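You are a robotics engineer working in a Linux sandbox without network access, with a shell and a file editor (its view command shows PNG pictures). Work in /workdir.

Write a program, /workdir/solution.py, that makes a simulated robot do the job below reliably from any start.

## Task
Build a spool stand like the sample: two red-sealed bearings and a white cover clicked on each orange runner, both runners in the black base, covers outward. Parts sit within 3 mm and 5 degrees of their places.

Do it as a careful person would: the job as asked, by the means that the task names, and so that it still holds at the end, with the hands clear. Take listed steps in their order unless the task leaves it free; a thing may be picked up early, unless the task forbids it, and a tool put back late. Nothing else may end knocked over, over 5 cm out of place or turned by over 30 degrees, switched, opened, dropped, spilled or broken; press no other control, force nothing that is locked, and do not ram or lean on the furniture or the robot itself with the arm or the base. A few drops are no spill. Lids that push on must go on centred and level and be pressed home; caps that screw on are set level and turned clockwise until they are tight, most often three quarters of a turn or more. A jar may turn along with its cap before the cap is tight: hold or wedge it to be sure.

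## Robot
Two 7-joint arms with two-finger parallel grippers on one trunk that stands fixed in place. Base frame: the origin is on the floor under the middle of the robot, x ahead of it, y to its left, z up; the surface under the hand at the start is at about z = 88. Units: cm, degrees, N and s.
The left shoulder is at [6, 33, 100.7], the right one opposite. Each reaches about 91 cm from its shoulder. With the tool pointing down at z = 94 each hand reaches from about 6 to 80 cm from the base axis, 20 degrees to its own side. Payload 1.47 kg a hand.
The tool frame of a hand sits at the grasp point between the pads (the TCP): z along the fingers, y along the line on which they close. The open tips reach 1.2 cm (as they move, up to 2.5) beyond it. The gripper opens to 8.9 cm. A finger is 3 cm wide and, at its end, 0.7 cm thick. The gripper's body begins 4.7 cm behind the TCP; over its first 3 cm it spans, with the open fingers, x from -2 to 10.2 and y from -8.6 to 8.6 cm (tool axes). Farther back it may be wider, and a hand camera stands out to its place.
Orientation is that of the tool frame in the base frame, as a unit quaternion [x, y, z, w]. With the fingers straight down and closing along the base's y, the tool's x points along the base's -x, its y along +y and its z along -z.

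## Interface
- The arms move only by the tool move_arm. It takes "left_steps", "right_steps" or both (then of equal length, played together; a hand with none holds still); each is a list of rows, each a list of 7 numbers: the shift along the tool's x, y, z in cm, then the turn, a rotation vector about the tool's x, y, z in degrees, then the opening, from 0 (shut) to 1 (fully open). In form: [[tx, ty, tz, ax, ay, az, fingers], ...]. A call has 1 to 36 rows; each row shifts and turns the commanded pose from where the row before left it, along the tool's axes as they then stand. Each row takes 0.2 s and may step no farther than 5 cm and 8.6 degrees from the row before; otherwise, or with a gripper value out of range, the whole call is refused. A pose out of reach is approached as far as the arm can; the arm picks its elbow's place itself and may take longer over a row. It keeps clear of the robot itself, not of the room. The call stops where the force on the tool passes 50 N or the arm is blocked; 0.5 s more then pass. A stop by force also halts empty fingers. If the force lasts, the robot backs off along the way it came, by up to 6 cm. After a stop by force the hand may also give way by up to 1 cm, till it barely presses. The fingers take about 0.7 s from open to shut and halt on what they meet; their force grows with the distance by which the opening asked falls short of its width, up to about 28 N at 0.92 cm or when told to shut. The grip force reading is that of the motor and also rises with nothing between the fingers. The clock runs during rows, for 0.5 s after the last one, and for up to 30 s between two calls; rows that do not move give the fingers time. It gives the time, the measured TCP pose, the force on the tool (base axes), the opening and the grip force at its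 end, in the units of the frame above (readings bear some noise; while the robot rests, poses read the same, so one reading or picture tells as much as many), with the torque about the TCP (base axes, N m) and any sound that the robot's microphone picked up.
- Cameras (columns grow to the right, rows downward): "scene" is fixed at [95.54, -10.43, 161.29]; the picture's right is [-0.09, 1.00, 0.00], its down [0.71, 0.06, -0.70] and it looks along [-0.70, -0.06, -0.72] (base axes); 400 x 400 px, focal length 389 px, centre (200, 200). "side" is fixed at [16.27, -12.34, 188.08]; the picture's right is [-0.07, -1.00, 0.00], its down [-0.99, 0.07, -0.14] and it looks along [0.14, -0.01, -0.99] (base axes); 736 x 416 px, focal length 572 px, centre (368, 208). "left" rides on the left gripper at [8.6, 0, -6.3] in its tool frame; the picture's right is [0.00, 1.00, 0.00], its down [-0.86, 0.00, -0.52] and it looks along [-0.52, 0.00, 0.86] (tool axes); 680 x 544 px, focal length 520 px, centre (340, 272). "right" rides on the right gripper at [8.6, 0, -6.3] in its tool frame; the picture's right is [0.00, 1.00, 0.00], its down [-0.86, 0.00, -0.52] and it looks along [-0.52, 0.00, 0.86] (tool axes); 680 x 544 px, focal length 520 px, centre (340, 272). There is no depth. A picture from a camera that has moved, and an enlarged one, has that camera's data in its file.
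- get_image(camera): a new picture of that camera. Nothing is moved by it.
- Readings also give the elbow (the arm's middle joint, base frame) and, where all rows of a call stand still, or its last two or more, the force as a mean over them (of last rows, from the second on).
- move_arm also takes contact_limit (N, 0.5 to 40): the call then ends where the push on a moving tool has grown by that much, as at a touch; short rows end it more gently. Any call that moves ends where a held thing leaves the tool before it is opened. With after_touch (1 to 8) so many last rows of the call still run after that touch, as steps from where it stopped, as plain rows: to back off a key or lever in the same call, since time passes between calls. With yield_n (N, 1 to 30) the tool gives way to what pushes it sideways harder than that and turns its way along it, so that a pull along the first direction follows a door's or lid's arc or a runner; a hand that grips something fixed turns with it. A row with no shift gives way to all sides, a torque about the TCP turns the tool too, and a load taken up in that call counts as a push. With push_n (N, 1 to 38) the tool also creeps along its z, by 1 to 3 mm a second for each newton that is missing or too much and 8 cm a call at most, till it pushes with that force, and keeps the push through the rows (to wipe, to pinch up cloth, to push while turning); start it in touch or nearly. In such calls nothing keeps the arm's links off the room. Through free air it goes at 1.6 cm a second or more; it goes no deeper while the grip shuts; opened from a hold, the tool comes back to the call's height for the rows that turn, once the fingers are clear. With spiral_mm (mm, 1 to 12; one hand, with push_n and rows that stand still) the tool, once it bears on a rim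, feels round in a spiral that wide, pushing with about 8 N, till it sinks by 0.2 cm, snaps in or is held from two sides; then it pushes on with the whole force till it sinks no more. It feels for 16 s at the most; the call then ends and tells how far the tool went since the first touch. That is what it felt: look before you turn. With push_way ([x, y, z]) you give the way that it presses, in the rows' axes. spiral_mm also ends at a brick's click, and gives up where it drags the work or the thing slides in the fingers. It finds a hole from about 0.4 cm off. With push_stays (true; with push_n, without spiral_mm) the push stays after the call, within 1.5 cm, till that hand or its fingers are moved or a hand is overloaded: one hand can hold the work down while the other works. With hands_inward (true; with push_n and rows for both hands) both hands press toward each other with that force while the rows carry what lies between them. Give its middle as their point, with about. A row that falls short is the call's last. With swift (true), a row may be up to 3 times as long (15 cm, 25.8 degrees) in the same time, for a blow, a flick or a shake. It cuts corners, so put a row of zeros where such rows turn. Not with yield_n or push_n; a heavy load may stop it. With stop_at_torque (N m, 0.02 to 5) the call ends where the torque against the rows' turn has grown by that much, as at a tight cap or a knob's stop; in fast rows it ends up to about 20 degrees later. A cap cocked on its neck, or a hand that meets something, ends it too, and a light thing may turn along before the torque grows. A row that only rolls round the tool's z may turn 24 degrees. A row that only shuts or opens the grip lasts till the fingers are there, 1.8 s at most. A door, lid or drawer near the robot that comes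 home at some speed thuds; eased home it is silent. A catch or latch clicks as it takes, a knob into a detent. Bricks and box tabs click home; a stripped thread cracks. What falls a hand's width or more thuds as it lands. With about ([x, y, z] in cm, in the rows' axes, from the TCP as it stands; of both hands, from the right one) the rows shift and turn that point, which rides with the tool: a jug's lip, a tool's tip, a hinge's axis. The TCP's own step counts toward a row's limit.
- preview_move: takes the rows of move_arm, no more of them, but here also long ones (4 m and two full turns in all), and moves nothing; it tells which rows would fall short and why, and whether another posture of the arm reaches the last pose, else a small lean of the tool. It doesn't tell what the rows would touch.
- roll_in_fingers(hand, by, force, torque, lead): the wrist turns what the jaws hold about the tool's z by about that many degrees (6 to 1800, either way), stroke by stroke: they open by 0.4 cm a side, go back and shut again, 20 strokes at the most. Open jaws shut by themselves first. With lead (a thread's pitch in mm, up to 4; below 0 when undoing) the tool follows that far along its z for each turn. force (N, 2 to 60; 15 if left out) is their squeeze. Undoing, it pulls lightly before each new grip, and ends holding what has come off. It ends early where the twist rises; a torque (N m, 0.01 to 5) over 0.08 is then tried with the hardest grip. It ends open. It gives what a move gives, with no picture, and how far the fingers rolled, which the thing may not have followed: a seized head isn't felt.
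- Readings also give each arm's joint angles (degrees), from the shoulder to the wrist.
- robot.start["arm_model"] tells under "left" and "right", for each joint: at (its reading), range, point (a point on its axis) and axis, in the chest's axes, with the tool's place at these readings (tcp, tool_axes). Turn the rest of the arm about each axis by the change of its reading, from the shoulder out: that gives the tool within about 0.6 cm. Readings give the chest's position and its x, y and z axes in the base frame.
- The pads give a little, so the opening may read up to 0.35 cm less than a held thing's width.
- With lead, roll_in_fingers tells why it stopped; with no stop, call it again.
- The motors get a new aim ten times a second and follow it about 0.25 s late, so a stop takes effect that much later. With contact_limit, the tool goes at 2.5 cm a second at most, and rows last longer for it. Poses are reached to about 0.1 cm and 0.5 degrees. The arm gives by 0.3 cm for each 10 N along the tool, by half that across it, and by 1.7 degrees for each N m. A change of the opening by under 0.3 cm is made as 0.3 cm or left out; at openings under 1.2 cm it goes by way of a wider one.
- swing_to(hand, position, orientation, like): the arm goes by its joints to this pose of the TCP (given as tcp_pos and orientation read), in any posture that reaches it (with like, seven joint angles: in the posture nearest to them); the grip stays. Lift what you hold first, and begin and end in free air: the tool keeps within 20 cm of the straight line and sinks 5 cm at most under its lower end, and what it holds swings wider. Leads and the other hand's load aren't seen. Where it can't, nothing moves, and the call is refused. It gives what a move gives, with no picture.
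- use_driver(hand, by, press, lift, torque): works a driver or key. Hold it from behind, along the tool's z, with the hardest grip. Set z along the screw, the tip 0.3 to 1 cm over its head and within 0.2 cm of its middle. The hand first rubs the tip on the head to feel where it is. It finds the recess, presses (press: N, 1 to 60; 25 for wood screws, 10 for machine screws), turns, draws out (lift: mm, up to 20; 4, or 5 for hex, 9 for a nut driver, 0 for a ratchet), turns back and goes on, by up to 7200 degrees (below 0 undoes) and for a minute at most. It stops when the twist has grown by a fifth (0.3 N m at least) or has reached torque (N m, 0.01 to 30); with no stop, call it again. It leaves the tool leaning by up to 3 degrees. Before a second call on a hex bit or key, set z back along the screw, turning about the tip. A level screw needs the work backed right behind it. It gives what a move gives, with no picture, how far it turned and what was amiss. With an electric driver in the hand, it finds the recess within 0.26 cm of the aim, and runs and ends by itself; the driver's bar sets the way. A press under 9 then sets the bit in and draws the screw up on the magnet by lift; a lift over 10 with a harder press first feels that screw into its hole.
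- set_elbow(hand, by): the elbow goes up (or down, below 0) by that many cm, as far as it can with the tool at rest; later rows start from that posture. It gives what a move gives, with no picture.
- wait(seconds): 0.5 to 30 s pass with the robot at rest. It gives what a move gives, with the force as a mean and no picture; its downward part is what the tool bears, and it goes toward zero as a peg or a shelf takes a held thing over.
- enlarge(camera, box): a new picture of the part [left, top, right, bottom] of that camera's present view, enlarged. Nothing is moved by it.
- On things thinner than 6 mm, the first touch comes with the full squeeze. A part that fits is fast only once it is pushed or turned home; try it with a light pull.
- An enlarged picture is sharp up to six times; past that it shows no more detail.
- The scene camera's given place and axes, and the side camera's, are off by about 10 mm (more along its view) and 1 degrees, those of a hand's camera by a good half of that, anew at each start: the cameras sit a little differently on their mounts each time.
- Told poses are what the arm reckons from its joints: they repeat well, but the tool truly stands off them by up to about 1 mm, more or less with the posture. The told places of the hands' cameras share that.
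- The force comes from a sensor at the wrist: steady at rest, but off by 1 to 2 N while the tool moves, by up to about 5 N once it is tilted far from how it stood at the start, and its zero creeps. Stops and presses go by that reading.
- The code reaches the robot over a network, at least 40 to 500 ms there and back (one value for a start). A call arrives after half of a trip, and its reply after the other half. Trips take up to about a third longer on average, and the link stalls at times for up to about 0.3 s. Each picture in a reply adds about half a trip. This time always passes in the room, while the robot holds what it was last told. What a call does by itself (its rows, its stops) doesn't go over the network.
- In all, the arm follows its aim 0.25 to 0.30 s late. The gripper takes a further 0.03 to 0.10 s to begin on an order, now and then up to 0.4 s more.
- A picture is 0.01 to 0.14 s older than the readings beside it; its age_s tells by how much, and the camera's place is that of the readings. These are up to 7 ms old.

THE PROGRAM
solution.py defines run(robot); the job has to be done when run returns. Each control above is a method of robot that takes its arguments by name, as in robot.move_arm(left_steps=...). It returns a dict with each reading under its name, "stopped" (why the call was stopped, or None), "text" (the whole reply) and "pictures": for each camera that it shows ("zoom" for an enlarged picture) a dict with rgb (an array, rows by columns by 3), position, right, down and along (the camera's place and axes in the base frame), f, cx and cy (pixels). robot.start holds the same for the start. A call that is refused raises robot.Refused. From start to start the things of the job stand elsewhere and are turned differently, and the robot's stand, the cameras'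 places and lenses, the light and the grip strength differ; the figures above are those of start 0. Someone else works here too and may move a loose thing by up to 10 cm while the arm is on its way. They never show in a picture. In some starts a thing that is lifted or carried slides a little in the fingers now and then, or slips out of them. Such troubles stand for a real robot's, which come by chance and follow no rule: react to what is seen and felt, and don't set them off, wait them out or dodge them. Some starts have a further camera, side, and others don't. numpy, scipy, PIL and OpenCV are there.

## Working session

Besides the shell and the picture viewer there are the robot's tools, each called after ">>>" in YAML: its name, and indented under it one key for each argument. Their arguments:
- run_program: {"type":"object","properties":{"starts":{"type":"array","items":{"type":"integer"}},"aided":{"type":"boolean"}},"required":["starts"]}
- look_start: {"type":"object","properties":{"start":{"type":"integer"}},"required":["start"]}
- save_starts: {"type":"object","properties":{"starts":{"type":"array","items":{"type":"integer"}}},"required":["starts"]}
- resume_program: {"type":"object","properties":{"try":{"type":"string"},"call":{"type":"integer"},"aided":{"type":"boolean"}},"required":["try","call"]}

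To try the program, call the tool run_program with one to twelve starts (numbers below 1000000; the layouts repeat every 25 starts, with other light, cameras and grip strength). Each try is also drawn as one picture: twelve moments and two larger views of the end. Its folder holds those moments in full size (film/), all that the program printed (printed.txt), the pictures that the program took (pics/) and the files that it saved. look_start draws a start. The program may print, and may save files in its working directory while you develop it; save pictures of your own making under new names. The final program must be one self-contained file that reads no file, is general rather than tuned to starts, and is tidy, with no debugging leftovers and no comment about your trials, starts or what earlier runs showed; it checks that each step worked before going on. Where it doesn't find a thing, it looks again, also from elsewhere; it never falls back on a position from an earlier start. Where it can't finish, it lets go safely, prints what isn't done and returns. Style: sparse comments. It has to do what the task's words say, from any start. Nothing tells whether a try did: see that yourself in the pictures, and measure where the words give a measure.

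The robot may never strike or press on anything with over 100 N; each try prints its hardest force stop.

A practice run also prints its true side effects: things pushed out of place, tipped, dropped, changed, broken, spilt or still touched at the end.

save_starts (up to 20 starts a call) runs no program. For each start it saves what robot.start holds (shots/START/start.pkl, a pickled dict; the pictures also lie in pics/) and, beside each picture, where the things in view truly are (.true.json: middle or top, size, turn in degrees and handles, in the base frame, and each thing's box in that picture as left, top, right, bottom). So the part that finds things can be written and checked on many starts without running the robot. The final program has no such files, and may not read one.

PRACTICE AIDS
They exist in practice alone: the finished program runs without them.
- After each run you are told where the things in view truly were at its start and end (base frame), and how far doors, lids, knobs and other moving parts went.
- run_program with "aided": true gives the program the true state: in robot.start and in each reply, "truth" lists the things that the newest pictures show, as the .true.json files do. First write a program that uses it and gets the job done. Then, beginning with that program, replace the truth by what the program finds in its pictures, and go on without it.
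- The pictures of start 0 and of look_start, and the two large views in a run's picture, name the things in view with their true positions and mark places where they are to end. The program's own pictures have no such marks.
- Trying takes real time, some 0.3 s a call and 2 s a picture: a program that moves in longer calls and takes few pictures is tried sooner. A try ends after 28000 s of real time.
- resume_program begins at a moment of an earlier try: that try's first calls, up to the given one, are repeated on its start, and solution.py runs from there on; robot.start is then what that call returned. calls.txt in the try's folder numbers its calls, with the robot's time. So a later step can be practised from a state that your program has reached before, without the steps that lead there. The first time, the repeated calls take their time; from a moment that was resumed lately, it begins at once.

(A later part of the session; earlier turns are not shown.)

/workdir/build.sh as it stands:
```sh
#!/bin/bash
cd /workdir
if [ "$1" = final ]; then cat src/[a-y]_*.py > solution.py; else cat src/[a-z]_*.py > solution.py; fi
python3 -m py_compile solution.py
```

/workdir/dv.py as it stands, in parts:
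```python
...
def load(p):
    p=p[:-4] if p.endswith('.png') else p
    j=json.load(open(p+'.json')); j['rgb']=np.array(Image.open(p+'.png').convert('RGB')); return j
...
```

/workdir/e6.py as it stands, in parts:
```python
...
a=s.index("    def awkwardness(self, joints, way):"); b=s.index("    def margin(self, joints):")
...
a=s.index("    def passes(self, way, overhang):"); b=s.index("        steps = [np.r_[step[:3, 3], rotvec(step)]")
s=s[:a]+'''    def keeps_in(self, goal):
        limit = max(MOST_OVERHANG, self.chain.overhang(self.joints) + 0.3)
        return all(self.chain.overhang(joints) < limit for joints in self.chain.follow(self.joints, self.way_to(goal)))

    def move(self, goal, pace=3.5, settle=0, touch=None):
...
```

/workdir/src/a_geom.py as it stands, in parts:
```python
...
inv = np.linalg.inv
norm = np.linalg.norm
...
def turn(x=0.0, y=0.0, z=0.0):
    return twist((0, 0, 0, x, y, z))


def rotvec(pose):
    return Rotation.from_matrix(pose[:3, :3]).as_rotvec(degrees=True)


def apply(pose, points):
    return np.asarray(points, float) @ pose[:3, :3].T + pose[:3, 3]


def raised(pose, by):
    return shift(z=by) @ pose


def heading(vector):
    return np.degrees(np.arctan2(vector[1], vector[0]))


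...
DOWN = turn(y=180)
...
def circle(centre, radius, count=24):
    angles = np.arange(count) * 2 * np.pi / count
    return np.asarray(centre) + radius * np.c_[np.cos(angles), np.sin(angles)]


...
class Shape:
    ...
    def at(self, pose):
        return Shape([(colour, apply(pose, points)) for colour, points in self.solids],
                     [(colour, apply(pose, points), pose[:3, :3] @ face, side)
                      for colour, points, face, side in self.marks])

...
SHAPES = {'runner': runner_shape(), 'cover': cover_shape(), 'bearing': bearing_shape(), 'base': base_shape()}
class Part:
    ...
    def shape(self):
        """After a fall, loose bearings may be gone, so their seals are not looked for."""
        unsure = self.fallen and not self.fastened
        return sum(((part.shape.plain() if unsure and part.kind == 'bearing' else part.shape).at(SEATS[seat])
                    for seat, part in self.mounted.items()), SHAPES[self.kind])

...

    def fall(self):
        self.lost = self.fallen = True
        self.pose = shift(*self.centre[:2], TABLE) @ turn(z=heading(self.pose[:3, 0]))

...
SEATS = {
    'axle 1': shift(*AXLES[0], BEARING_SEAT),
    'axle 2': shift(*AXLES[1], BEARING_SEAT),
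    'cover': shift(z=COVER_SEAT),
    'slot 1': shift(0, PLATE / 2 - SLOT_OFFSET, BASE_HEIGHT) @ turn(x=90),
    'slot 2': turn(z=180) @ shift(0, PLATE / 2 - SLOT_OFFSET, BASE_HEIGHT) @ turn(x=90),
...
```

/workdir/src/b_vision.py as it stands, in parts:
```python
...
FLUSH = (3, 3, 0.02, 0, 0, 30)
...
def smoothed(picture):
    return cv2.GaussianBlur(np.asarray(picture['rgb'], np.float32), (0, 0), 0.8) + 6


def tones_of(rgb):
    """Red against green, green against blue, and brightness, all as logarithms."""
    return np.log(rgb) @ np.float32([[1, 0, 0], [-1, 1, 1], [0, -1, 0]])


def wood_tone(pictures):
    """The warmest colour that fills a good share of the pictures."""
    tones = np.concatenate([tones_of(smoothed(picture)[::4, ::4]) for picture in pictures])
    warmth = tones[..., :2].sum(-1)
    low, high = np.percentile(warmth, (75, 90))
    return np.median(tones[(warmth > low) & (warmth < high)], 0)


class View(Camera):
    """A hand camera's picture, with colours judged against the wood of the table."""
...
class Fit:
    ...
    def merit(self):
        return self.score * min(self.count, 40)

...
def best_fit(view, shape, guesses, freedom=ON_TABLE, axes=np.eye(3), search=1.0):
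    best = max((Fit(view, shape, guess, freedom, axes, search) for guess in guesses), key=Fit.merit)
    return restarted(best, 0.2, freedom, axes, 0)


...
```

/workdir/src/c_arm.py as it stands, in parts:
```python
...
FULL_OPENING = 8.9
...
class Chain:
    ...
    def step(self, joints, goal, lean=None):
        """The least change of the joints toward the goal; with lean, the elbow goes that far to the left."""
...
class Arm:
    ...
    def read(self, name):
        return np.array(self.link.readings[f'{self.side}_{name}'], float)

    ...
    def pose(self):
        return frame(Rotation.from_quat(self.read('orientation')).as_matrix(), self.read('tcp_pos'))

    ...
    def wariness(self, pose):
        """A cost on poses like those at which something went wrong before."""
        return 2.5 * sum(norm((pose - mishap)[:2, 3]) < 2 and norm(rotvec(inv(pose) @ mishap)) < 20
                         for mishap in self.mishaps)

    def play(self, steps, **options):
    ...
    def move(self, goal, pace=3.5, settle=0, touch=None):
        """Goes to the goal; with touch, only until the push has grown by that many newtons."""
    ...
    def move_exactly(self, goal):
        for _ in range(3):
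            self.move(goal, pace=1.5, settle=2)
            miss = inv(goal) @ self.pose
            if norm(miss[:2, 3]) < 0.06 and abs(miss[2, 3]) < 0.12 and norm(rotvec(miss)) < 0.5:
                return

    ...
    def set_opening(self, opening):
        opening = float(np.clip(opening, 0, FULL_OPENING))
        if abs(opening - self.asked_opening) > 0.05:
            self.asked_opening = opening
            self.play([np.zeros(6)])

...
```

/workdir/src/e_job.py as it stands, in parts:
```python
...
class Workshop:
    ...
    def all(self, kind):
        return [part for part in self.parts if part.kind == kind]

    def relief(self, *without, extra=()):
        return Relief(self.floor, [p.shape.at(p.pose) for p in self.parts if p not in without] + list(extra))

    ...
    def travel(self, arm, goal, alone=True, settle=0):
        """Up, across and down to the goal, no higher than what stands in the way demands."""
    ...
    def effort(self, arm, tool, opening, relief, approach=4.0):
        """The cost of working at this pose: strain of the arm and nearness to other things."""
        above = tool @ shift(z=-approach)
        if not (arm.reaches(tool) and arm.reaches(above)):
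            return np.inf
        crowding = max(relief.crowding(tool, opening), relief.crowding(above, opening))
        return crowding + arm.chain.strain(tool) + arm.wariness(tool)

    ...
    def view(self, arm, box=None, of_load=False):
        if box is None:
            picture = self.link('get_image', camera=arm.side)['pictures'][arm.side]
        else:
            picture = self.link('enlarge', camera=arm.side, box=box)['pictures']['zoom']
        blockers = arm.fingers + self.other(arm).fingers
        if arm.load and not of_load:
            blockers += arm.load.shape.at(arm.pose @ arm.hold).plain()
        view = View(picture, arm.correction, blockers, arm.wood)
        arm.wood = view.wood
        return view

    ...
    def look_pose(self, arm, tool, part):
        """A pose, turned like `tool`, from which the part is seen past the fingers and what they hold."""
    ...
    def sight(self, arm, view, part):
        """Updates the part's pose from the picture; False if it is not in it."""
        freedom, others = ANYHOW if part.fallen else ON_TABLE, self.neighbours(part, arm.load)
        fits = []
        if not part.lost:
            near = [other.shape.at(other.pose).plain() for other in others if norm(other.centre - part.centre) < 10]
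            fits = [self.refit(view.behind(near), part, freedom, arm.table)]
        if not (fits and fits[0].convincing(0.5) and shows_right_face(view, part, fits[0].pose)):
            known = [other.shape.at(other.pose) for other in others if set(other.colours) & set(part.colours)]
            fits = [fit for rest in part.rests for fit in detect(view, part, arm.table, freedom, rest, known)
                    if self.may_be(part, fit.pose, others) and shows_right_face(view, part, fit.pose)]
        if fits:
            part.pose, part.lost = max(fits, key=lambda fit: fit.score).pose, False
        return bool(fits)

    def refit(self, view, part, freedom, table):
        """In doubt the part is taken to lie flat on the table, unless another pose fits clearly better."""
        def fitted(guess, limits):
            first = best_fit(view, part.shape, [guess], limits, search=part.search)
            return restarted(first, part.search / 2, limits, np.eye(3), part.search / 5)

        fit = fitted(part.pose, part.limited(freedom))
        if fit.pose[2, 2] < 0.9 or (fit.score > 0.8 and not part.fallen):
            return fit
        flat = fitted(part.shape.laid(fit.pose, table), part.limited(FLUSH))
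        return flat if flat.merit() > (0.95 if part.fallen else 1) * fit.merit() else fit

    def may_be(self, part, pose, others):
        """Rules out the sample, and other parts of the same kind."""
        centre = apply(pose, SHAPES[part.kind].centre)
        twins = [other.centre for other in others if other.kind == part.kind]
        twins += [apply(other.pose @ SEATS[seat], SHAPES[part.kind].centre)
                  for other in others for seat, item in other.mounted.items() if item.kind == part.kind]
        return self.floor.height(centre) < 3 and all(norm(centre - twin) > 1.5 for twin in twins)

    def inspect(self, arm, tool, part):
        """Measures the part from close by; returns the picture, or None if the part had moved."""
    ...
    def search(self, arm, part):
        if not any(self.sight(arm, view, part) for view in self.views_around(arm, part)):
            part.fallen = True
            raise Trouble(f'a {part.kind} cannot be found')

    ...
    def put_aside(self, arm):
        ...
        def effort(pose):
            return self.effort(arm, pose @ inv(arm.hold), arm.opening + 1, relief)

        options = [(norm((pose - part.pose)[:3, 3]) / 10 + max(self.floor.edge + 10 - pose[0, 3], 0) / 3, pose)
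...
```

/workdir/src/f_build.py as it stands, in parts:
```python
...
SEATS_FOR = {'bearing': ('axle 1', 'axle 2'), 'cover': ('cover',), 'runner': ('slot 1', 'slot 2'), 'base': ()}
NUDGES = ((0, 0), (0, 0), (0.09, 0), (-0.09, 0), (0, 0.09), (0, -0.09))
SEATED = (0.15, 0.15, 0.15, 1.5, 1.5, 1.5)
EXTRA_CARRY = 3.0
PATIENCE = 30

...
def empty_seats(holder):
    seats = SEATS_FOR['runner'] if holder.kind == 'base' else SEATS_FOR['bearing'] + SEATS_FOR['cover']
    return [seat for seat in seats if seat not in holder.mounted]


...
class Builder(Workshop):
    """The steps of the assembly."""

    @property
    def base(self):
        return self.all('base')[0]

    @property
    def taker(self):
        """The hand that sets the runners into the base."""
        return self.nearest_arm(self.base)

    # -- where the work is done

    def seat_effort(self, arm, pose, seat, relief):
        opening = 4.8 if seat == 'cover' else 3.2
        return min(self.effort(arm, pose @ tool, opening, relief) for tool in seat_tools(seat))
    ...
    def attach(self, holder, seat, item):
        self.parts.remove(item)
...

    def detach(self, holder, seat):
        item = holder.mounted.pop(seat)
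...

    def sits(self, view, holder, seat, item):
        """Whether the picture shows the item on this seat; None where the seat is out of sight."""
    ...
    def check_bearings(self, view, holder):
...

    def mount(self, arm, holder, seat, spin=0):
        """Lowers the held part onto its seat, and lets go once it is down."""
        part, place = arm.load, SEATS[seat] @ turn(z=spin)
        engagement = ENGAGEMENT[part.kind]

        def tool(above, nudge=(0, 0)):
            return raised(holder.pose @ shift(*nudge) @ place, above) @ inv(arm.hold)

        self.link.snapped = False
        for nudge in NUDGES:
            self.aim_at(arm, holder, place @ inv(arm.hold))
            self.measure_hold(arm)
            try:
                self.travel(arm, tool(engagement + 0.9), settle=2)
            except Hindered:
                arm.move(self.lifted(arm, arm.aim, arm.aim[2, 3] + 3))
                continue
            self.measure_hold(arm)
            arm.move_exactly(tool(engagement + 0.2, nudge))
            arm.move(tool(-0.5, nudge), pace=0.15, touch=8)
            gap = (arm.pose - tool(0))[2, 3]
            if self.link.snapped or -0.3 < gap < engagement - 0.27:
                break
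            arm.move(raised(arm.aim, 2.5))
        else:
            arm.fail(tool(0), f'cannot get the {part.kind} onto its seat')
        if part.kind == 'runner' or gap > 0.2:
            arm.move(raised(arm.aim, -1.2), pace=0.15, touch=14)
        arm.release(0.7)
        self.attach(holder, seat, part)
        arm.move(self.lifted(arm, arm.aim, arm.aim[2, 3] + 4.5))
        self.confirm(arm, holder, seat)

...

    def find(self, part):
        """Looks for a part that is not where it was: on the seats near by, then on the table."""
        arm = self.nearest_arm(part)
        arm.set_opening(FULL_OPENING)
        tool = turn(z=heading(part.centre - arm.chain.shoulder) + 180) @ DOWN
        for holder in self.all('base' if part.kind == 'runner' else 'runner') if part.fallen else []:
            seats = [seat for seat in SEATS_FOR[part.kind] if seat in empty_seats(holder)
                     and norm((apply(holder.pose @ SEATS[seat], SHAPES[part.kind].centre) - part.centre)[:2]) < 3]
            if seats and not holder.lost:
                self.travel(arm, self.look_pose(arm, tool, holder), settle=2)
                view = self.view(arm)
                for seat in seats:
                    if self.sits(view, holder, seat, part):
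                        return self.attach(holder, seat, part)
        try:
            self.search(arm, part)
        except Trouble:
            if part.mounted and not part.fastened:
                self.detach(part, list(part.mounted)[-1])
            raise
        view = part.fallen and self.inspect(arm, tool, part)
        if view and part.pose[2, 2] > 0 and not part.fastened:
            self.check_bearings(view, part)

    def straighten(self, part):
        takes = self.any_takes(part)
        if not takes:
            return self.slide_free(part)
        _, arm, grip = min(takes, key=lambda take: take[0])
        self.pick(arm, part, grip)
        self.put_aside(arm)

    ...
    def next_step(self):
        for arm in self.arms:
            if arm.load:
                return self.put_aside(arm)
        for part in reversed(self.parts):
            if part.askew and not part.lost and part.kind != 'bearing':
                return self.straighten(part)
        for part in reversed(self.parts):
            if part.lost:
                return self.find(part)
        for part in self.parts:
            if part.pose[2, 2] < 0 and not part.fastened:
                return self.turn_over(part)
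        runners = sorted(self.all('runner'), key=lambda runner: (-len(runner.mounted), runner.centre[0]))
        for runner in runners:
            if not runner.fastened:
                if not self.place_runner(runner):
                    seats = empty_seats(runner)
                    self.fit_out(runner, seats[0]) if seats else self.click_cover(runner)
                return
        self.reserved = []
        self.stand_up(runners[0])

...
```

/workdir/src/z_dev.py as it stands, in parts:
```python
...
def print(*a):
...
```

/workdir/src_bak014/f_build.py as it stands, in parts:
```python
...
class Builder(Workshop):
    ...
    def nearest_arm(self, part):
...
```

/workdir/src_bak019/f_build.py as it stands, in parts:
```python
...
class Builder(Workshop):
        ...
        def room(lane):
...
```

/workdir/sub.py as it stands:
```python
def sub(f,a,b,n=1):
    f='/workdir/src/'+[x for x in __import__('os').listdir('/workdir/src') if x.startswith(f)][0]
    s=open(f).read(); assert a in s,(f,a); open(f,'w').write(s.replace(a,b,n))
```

```bash
cd /workdir && python3 - <<'E'
from dv import *
import glob
for run in ('021_start1035','021_start1028','021_start1031'):
  for side in ('left','right'):
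    fs=sorted(glob.glob(f'runs/{run}/pics/*_{side}.png'))
    pics=[load(f) for f in fs[:3]]
    w0=wood_tone(pics); w=w0; out=[]
    for f in fs:
        p=load(f); tones=tones_of(smoothed(p)[::3,::3])
        def est(wood):
            woody=np.all(abs(tones-wood)[...,:2]<(0.11,0.12),-1)
            return (np.median(tones[woody],0) if woody.mean()>0.12 else wood), woody.mean()
        w,_=est(w); a,m=est(w0)
        out.append((int(f.split('/')[-1][:3]),*w[:2],*a[:2],m))
    out=np.array(out)
    print(run,side,w0,'chain range',out[:,1:3].min(0),out[:,1:3].max(0),'anchor range',out[:,3:5].min(0),out[:,3:5].max(0),'min share',out[:,5].min().round(2))
    if run.endswith('35') and side=='left': print(out[20:45].round(2))
E
```

```text
021_start1035 left [0.219 0.305 4.776] chain range [0.092 0.091] [0.214 0.296] anchor range [0.184 0.255] [0.217 0.301] min share 0.25
[[335.     0.19   0.26   0.19   0.26   0.51]
 [341.     0.19   0.25   0.2    0.26   0.38]
 [344.     0.14   0.19   0.21   0.29   0.25]
 [348.     0.1    0.13   0.21   0.29   0.25]
 [374.     0.09   0.1    0.2    0.28   0.69]
 [376.     0.1    0.1    0.21   0.29   0.67]
 [378.     0.1    0.11   0.2    0.29   0.55]
 [380.     0.1    0.11   0.21   0.29   0.78]
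 [382.     0.11   0.13   0.21   0.3    0.75]
 [384.     0.14   0.17   0.2    0.29   0.88]
 [386.     0.11   0.13   0.21   0.29   0.43]
 [389.     0.1    0.1    0.21   0.29   0.67]
 [391.     0.1    0.1    0.2    0.29   0.55]
 [393.     0.1    0.1    0.21   0.29   0.79]
 [396.     0.09   0.1    0.19   0.26   0.61]
 [398.     0.1    0.09   0.22   0.3    0.77]
 [400.     0.1    0.1    0.21   0.29   0.69]
 [402.     0.1    0.09   0.22   0.3    0.71]
 [404.     0.11   0.12   0.22   0.3    0.81]
 [406.     0.11   0.1    0.2    0.29   0.79]
 [431.     0.1    0.1    0.21   0.29   0.65]
 [433.     0.1    0.1    0.2    0.29   0.53]
 [436.     0.1    0.1    0.21   0.29   0.78]
 [438.     0.09   0.1    0.19   0.26   0.6 ]
 [440.     0.1    0.09   0.22   0.3    0.76]]
021_start1035 right [0.186 0.305 4.773] chain range [0.142 0.235] [0.178 0.295] anchor range [0.149 0.251] [0.182 0.298] min share 0.29
021_start1028 left [0.191 0.313 4.471] chain range [0.085 0.177] [0.178 0.292] anchor range [0.152 0.256] [0.181 0.296] min share 0.3
021_start1028 right [0.211 0.305 4.565] chain range [0.175 0.252] [0.206 0.292] anchor range [0.177 0.257] [0.221 0.345] min share 0.28
021_start1031 left [0.198 0.325 4.728] chain range [0.165 0.266] [0.197 0.317] anchor range [0.165 0.268] [0.197 0.317] min share 0.46
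021_start1031 right [0.171 0.282 4.631] chain range [0.131 0.212] [0.159 0.265] anchor range [0.135 0.219] [0.159 0.265] min share 0.43
```

```bash
cd /workdir && cp -r src src_bak021 && cat src/d_table.py
```

```text
# ---------------------------------------------------------------- room on the table

@functools.lru_cache(maxsize=64)
def hand_points(opening):
    """Points on the underside of the hand (tool frame), and the room that each should have around it."""
    inner, tip = opening / 2, tip_reach(opening)
    fingers = [(x, side * (inner + out), z) for side in (-1, 1) for x in np.linspace(-1.5, 1.5, 5)
               for out, z in ((0.1, tip), (0.7, tip), (1.3, tip - 1.9), (1.6, tip - 4.5))]
    body = [(x, y, z) for x in (-2.5, 2.5) for y in np.linspace(-inner - 4.4, inner + 4.4, 7) for z in (-4.5, -8)]
    camera = [(x, y, z) for x in (5, 8, 10.8) for y in (-3, 0, 3) for z in (-4.6, -8)]
    wrist = [(x, y, z) for x, y in circle((0, 0), 6.5, 10) for z in (-11, -16, -22)]
    points = np.array(fingers + body + camera + wrist)
    return points, np.arange(len(points)) >= len(fingers)


def footprint(points, spacing):
    """Points along the outline that these points have from above."""
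    hull = cv2.convexHull(np.float32(points[:, :2]))[:, 0]
    return along_curve(hull, hull, spacing)[0]


class Floorplan:
    """Heights over the table top. Space counts as free only where wood has been seen through it."""

    CORNER, CELL, CELLS, TALL = np.array([5.0, -70.0]), 0.25, (420, 520), 12

    def __init__(self):
        self.coarse = np.full((self.CELLS[0] // 4, self.CELLS[1] // 4), self.TALL, np.float32)
        self.edge = None

    def height(self, point):
        cell = np.floor(point[:2] - self.CORNER).astype(int)
        return self.coarse[tuple(np.clip(cell, 0, np.array(self.coarse.shape) - 1))]

    def carve(self, view, shapes, table):
        def disc(radius):
            return cv2.getStructuringElement(cv2.MORPH_ELLIPSE, (2 * radius + 1,) * 2)

        free = np.uint8((view.likeness['wood'] > 0.5) & view.lit)
        free = cv2.morphologyEx(free, cv2.MORPH_OPEN, disc(4))
        for shape in shapes:
            free |= cv2.dilate(np.uint8(view.mask(shape)), disc(5))
        free = cv2.erode(cv2.dilate(free, disc(6)), disc(9))
        spots = self.CORNER + np.indices(self.coarse.shape).reshape(2, -1).T + 0.5
        for height in range(self.TALL):
            pixels = view.project(level(spots, table + height))
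            seen = (view.inside(pixels, 3) & (view.sample(free, pixels) > 0)).reshape(self.coarse.shape)
            self.coarse[seen] = np.minimum(self.coarse[seen], height)
        wood = ndimage.binary_opening(self.coarse == 0, np.ones((3, 9)))
        if wood.any():
            self.edge = self.CORNER[0] + np.percentile(wood.argmax(0)[wood.any(0)], 25)


class Relief:
    """The floor plan with these shapes standing on it."""

    def __init__(self, plan, shapes):
        self.plan = plan
        self.heights = np.kron(plan.coarse, np.ones((4, 4), np.float32))
        x, y = np.indices(plan.CELLS) * plan.CELL + plan.CORNER[:, None, None]
        self.heights[(self.heights == plan.TALL) & ((x > plan.edge + 40) | (abs(y) > 46))] = 40
        front = int((plan.edge + 2 - plan.CORNER[0]) / plan.CELL)
        self.heights[:front] = 0
        for _, points in sorted((solid for shape in shapes for solid in shape.solids), key=lambda s: s[1][:, 2].max()):
            outline = np.int32(np.column_stack(self.cells(points))[:, ::-1])
            cv2.fillConvexPoly(self.heights, cv2.convexHull(outline.copy()), float(points[:, 2].max() - TABLE))
        self.widened = [cv2.dilate(self.heights, cv2.getStructuringElement(cv2.MORPH_ELLIPSE, (size, size)))
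                        for size in (1, 3, 7, 11, 27)]
        bare = self.heights == 0
        bare[:front] = False
        self.distances = ndimage.distance_transform_edt(bare) * plan.CELL

    def cells(self, points):
        cells = np.floor((np.asarray(points)[..., :2] - self.plan.CORNER) / self.plan.CELL).astype(int)
        return tuple(np.moveaxis(np.clip(cells, 0, np.array(self.plan.CELLS) - 1), -1, 0))

    def room(self, points):
        """Distance from each point to the nearest thing or to the table's edge."""
        return self.distances[self.cells(points)]

    def buried(self, points, widening, above=0.0):
        heights = self.widened[widening][self.cells(points)]
        return (points[:, 2] - TABLE < heights + above) & ((heights > 0) | (points[:, 2] < TABLE - 0.3))

    def crowding(self, tool, opening):
        """0 where the hand has ample room, above 10 where it may touch something."""
        points, bulky = hand_points(opening)
        points = apply(tool, points)
        fingers, body = points[~bulky], points[bulky]
        hits = np.count_nonzero(self.buried(points, 0)) + np.count_nonzero(body[:, 2] < TABLE + 1)
        return ((10 + hits if hits else 0) + 2 * self.buried(fingers, 1).any() + 0.5 * self.buried(fingers, 2).any()
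                + 2 * self.buried(body, 3, 0.5).any() + 0.7 * self.buried(body, 4, 0.5).any())

    def passable(self, way, opening, carried):
        points = np.vstack([hand_points(opening)[0], carried])
        return not self.buried(np.vstack([apply(tool, points) for tool in way]), 2, 0.8).any()

    def free_poses(self, part, gap, yaws):
        """Poses at which the part, resting as it does now, keeps this gap to everything else."""
        centre = shift(*-part.centre[:2]) @ part.pose
        outline = footprint(apply(centre, part.shape.points), 1.2)
        outline = level(np.vstack([outline, outline / 2]), 0)
        spots = np.argwhere(self.distances[::8, ::8] > gap) * 8 * self.plan.CELL + self.plan.CORNER
        for yaw in yaws:
            fits = self.room(spots[:, None] + apply(turn(z=yaw), outline)[:, :2]).min(1) > gap
            turned = turn(z=yaw) @ centre
            yield from (shift(*spot) @ turned for spot in spots[fits])


# ---------------------------------------------------------------- grips

FINGER_GAP = 0.04


class Grip:
    """A way to take a resting part: `tool` is the hand's pose in the part's frame."""

    def __init__(self, part, spot, yaw, width, lean=0, cost=0.0):
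        self.width, self.lean, self.cost = width, lean, cost + abs(lean) / 12
        self.opening = min(width + 1.1, FULL_OPENING)
        # Leaning fingers meet the part near their lower corner.
        along = 1.3 * np.clip(lean / 20, -1, 1)
        rise = (1.5 - abs(along)) * np.sin(np.radians(abs(lean))) - 0.08 * bool(lean)
        self.tool = (inv(part.pose) @ shift(*spot) @ shift(z=rise) @ turn(z=yaw) @ DOWN @ turn(y=lean)
                     @ shift(along, 0, -tip_reach(width)))


def grips_across(part, places, leans):
    """Grips across a long part, at these distances from its middle."""
    yaw, floor = heading(part.pose[:3, 0]), apply(part.pose, part.shape.points)[:, 2].min()
    floor = max(floor, TABLE) if part.askew else floor
    flat = shift(*part.pose[:2, 3], floor) @ turn(z=yaw)
    solids = [points for _, points in part.shape.at(inv(flat) @ part.pose).solids]
    depth = 5.2 if part.kind == 'base' else 2.6
    for x in places:
        between = np.vstack([s for s in solids if s[:, 0].min() < x + 1.4 and s[:, 0].max() > x - 1.4])
        low, high = between.min(0), between.max(0)
        spot = apply(flat, (x, (low[1] + high[1]) / 2, max(FINGER_GAP, high[2] - depth)))
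        for flip, lean in itertools.product((0, 180), leans):
            yield Grip(part, spot, yaw + flip, high[1] - low[1], lean, abs(x) / 4)


def grips_for(part, leans=(0,)):
    if part.kind == 'bearing':
        spot = part.centre + (0, 0, FINGER_GAP - BEARING_HEIGHT / 2)
        return [Grip(part, spot, yaw, 2 * BEARING_RADIUS, lean) for yaw in range(0, 360, 15) for lean in leans]
    grips = list(grips_across(part, (0, -1, 1) if part.kind == 'runner' else (0, -1.2, 1.2, -2.6, 2.6), leans))
    if part.kind == 'runner' and not part.mounted and part.pose[2, 2] > 0.99:
        block = apply(part.pose, (0, 1.0, PLATE + 0.12))
        grips += [Grip(part, block, heading(part.pose[:3, 1]) + flip, 5.16, lean, 1.0)
                  for flip in (0, 180) for lean in leans]
    return grips


def end_grips(part):
    return list(grips_across(part, (-4.2, 4.2), (0,)))


def edge_grip(x, flip, thickness=THICKNESS):
    """The hand's pose on a runner or cover, from its upper edge and across its thickness."""
    return shift(x, 3.6 if thickness > PLATE else 4.85, thickness / 2) @ turn(x=90) @ turn(z=flip)


def cheapest(options, enough=np.inf, most=500):
    """The option of least cost. Each is (first estimate, function giving what comes on top, choice)."""
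    best, least = None, enough
    for estimate, rest, choice in sorted(options, key=lambda option: option[0])[:most]:
        if estimate >= least:
            break
        cost = estimate + rest()
        if cost < least:
            best, least = choice, cost
    return best, least
```

```bash
cd /workdir && python3 - <<'E'
from sub import sub
# wood hue stays anchored
sub('e', """        arm.wood = view.wood
        return view""", """        arm.wood[2] = view.wood[2]
        return view""")
sub('e', """        view = View(picture, arm.correction, blockers, arm.wood)
""", """        view = View(picture, arm.correction, blockers, arm.wood.copy())
""")
# pieces
sub('a', """    def fall(self):""", """    @property
    def pieces(self):
        \"\"\"The part itself and what is mounted on it, each with its pose.\"\"\"
        return [(self, self.pose)] + [(item, self.pose @ SEATS[seat]) for seat, item in self.mounted.items()]

    def fall(self):""")
sub('e', """            known = [other.shape.at(other.pose) for other in others if set(other.colours) & set(part.colours)]
""", """            known = [piece.shape.at(pose) for other in others for piece, pose in other.pieces
                     if set(piece.colours) & set(part.colours)]
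""")
sub('e', """        twins = [other.centre for other in others if other.kind == part.kind]
        twins += [apply(other.pose @ SEATS[seat], SHAPES[part.kind].centre)
                  for other in others for seat, item in other.mounted.items() if item.kind == part.kind]
""", """        twins = [apply(place, SHAPES[part.kind].centre)
                 for other in others for piece, place in other.pieces if piece.kind == part.kind]
""")
# flat preference
sub('e', """        return flat if flat.merit() > (0.95 if part.fallen else 1) * fit.merit() else fit""",
"""        as_good = flat.merit() > (0.95 if part.fallen else 1) * fit.merit() and flat.count > 0.8 * fit.count
        return flat if as_good else fit""")
# put aside
sub('e', """            return self.effort(arm, pose @ inv(arm.hold), arm.opening + 1, relief)
""", """            room = relief.room(apply(pose, part.shape.points)).min()
            return self.effort(arm, pose @ inv(arm.hold), arm.opening + 1, relief) + max(3.5 - room, 0)
""")
# wariness
sub('c', """        \"\"\"A cost on poses like those at which something went wrong before.\"\"\"
        return 2.5 * sum(norm((pose - mishap)[:2, 3]) < 2 and norm(rotvec(inv(pose) @ mishap)) < 20
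                         for mishap in self.mishaps)
""", """        \"\"\"A cost on poses like those at which something went wrong before, even with the fingers swapped.\"\"\"
        turns = [inv(pose) @ mishap for mishap in self.mishaps if norm((pose - mishap)[:2, 3]) < 2]
        return sum(1.0 * (norm(rotvec(step)) < 20) + 2.5 * (abs(step[1, 1]) > 0.94) for step in turns)
""")
sub('f', "PATIENCE = 30", "PATIENCE = 50")
sub('f', "NUDGES = ((0, 0), (0, 0), (0.09, 0), (-0.09, 0), (0, 0.09), (0, -0.09))\n",
         "NUDGES = [[(0, 0), *circle((0, 0), radius, 8)[first::2]] for radius, first in ((0.13, 0), (0.2, 1), (0.25, 0))]\n")
sub('f', """        self.link.snapped = False
        for nudge in NUDGES:
            self.aim_at""", """        def feel_in(nudges):
            \"\"\"The gap that is left once the part has found its way in, or None.\"\"\"
            for nudge in nudges:
                arm.move_exactly(tool(engagement + 0.2, nudge))
                arm.move(tool(-0.5, nudge), pace=0.15, touch=8)
                gap = (arm.pose - tool(0))[2, 3]
                if self.link.snapped or -0.3 < gap < engagement - 0.27:
                    return gap
                arm.move(raised(arm.aim, 0.5))
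                if abs(gap - engagement) > 0.35:
                    break
            return None

        self.link.snapped = False
        for nudges in NUDGES + NUDGES[:1]:
            self.aim_at""")
sub('f', """            arm.move_exactly(tool(engagement + 0.2, nudge))
            arm.move(tool(-0.5, nudge), pace=0.15, touch=8)
            gap = (arm.pose - tool(0))[2, 3]
            if self.link.snapped or -0.3 < gap < engagement - 0.27:
                break
            arm.move(raised(arm.aim, 2.5))
""", """            gap = feel_in(nudges)
            if gap is not None:
                break
            arm.move(raised(arm.aim, 2))
""")
s=open('src/f_build.py').read()
a=s.index("    def find(self, part):"); b=s.index("    def straighten(self, part):")
s=s[:a]+'''    def found_seated(self, arm, tool, part):
        """Looks whether a dropped part has fallen onto a seat beneath it."""
        for holder in self.all('base' if part.kind == 'runner' else 'runner'):
            seats = [seat for seat in SEATS_FOR[part.kind] if seat in empty_seats(holder)
                     and norm((apply(holder.pose @ SEATS[seat], SHAPES[part.kind].centre) - part.centre)[:2]) < 3]
            if holder.lost or not seats:
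                continue
            self.travel(arm, self.look_pose(arm, tool, holder), settle=2)
            view = self.view(arm)
            for seat in seats:
                loaded = copy.copy(holder)
                loaded.mounted = {**holder.mounted, seat: part}
                fit = best_fit(view, loaded.shape, [holder.pose], FLUSH, search=0.5)
                loaded.pose = fit.pose if fit.score > 0.6 else holder.pose
                if self.sits(view, loaded, seat, part):
                    holder.pose = loaded.pose
                    self.attach(holder, seat, part)
                    return True
            self.sight(arm, view, part)
        return False

    def find(self, part):
        """Looks for a part that is not where it was: on the seats near by, then on the table."""
        arm = self.nearest_arm(part)
        arm.set_opening(FULL_OPENING)
        tool = turn(z=heading(part.centre - arm.chain.shoulder) + 180) @ DOWN
        if part.fallen and self.found_seated(arm, tool, part):
            return
        try:
            if part.lost:
                self.search(arm, part)
        except Trouble:
            if part.mounted and not part.fastened:
                self.detach(part, list(part.mounted)[-1])
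            raise
        for yaw in (0, 60, -60) if part.fallen else ():
            view = self.inspect(arm, turn(z=yaw) @ tool, part)
            if view:
                if part.pose[2, 2] > 0 and not part.fastened:
                    self.check_bearings(view, part)
                return

'''+s[b:]
s=s.replace("if part.askew and not part.lost and part.kind != 'bearing':","if part.askew and not part.lost:")
open('src/f_build.py','w').write(s)
E
./build.sh && awk 'length>120' src/[a-f]_*.py; cat t4.py | head -30
```

```text
from dv import *
import json
data=[]
for s in range(25):
    d=pickle.load(open(f'shots/{s}/start.pkl','rb'))
    for h in('left','right'): data.append((f'{s}{h}',d['pictures'][h],frame(Rotation.from_quat(d[h+'_orientation']).as_matrix(),d[h+'_tcp_pos']),json.load(open(f'shots/{s}/pics/000_{h}.true.json'))['things']))
for f in glob.glob('runs/006*/shots.pkl'):
    for i,s in enumerate(pickle.load(open(f,'rb'))): data.append((f'{f[9:16]} {i}',s['pic'],s['T'][s['h']],s['truth']))
sc={};t0=time.time()
for n,p,T,th in data:
    v=View(p,np.eye(4),finger_shape(8.88).at(T),wood_tone([p]));fm=v.mask(v.blockers)
    tr=[tpose(t) for t in th if t['name'] in KIND]
    for k in SHAPES:
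        fs=[f for f in detect(v,Part(k),88,(3,3,1,1,1,30)) if k=="bearing" or f.stands_alone()];used=set()
        for kk,P in tr:
            if kk!=k:continue
            px=v.project(apply(P,SHAPES[k].points));vis=v.inside(px,20).all() and not v.sample(np.uint8(fm),px).any()
            m=[i for i,F in enumerate(fs) if norm((F.pose-P)[:2,3])<2.5 and (k in('bearing','base') or abs(wrap(heading(F.pose[:3,0])-heading(P[:3,0])))<8)]
            used|=set(m)
            if m: sc.setdefault(k,[]).append(fs[m[0]].score)
            elif vis: print('miss',n,k,px.mean(0))
        for i,F in enumerate(fs):
            if i not in used: print('false',n,k,F.pose[:3,3],round(F.score,2),F.count)
for k,v in sc.items():print(k,len(v),np.percentile(v,[0,5,25,50]))
print((time.time()-t0)/len(data))
```

```bash
cd /workdir && python3 - <<'E'
from sub import sub
sub('e', "arm.wood.copy())", "arm.wood)")
E
./build.sh && python3 -c "import solution" && rm -f log.txt
```

```text
(no output)
```

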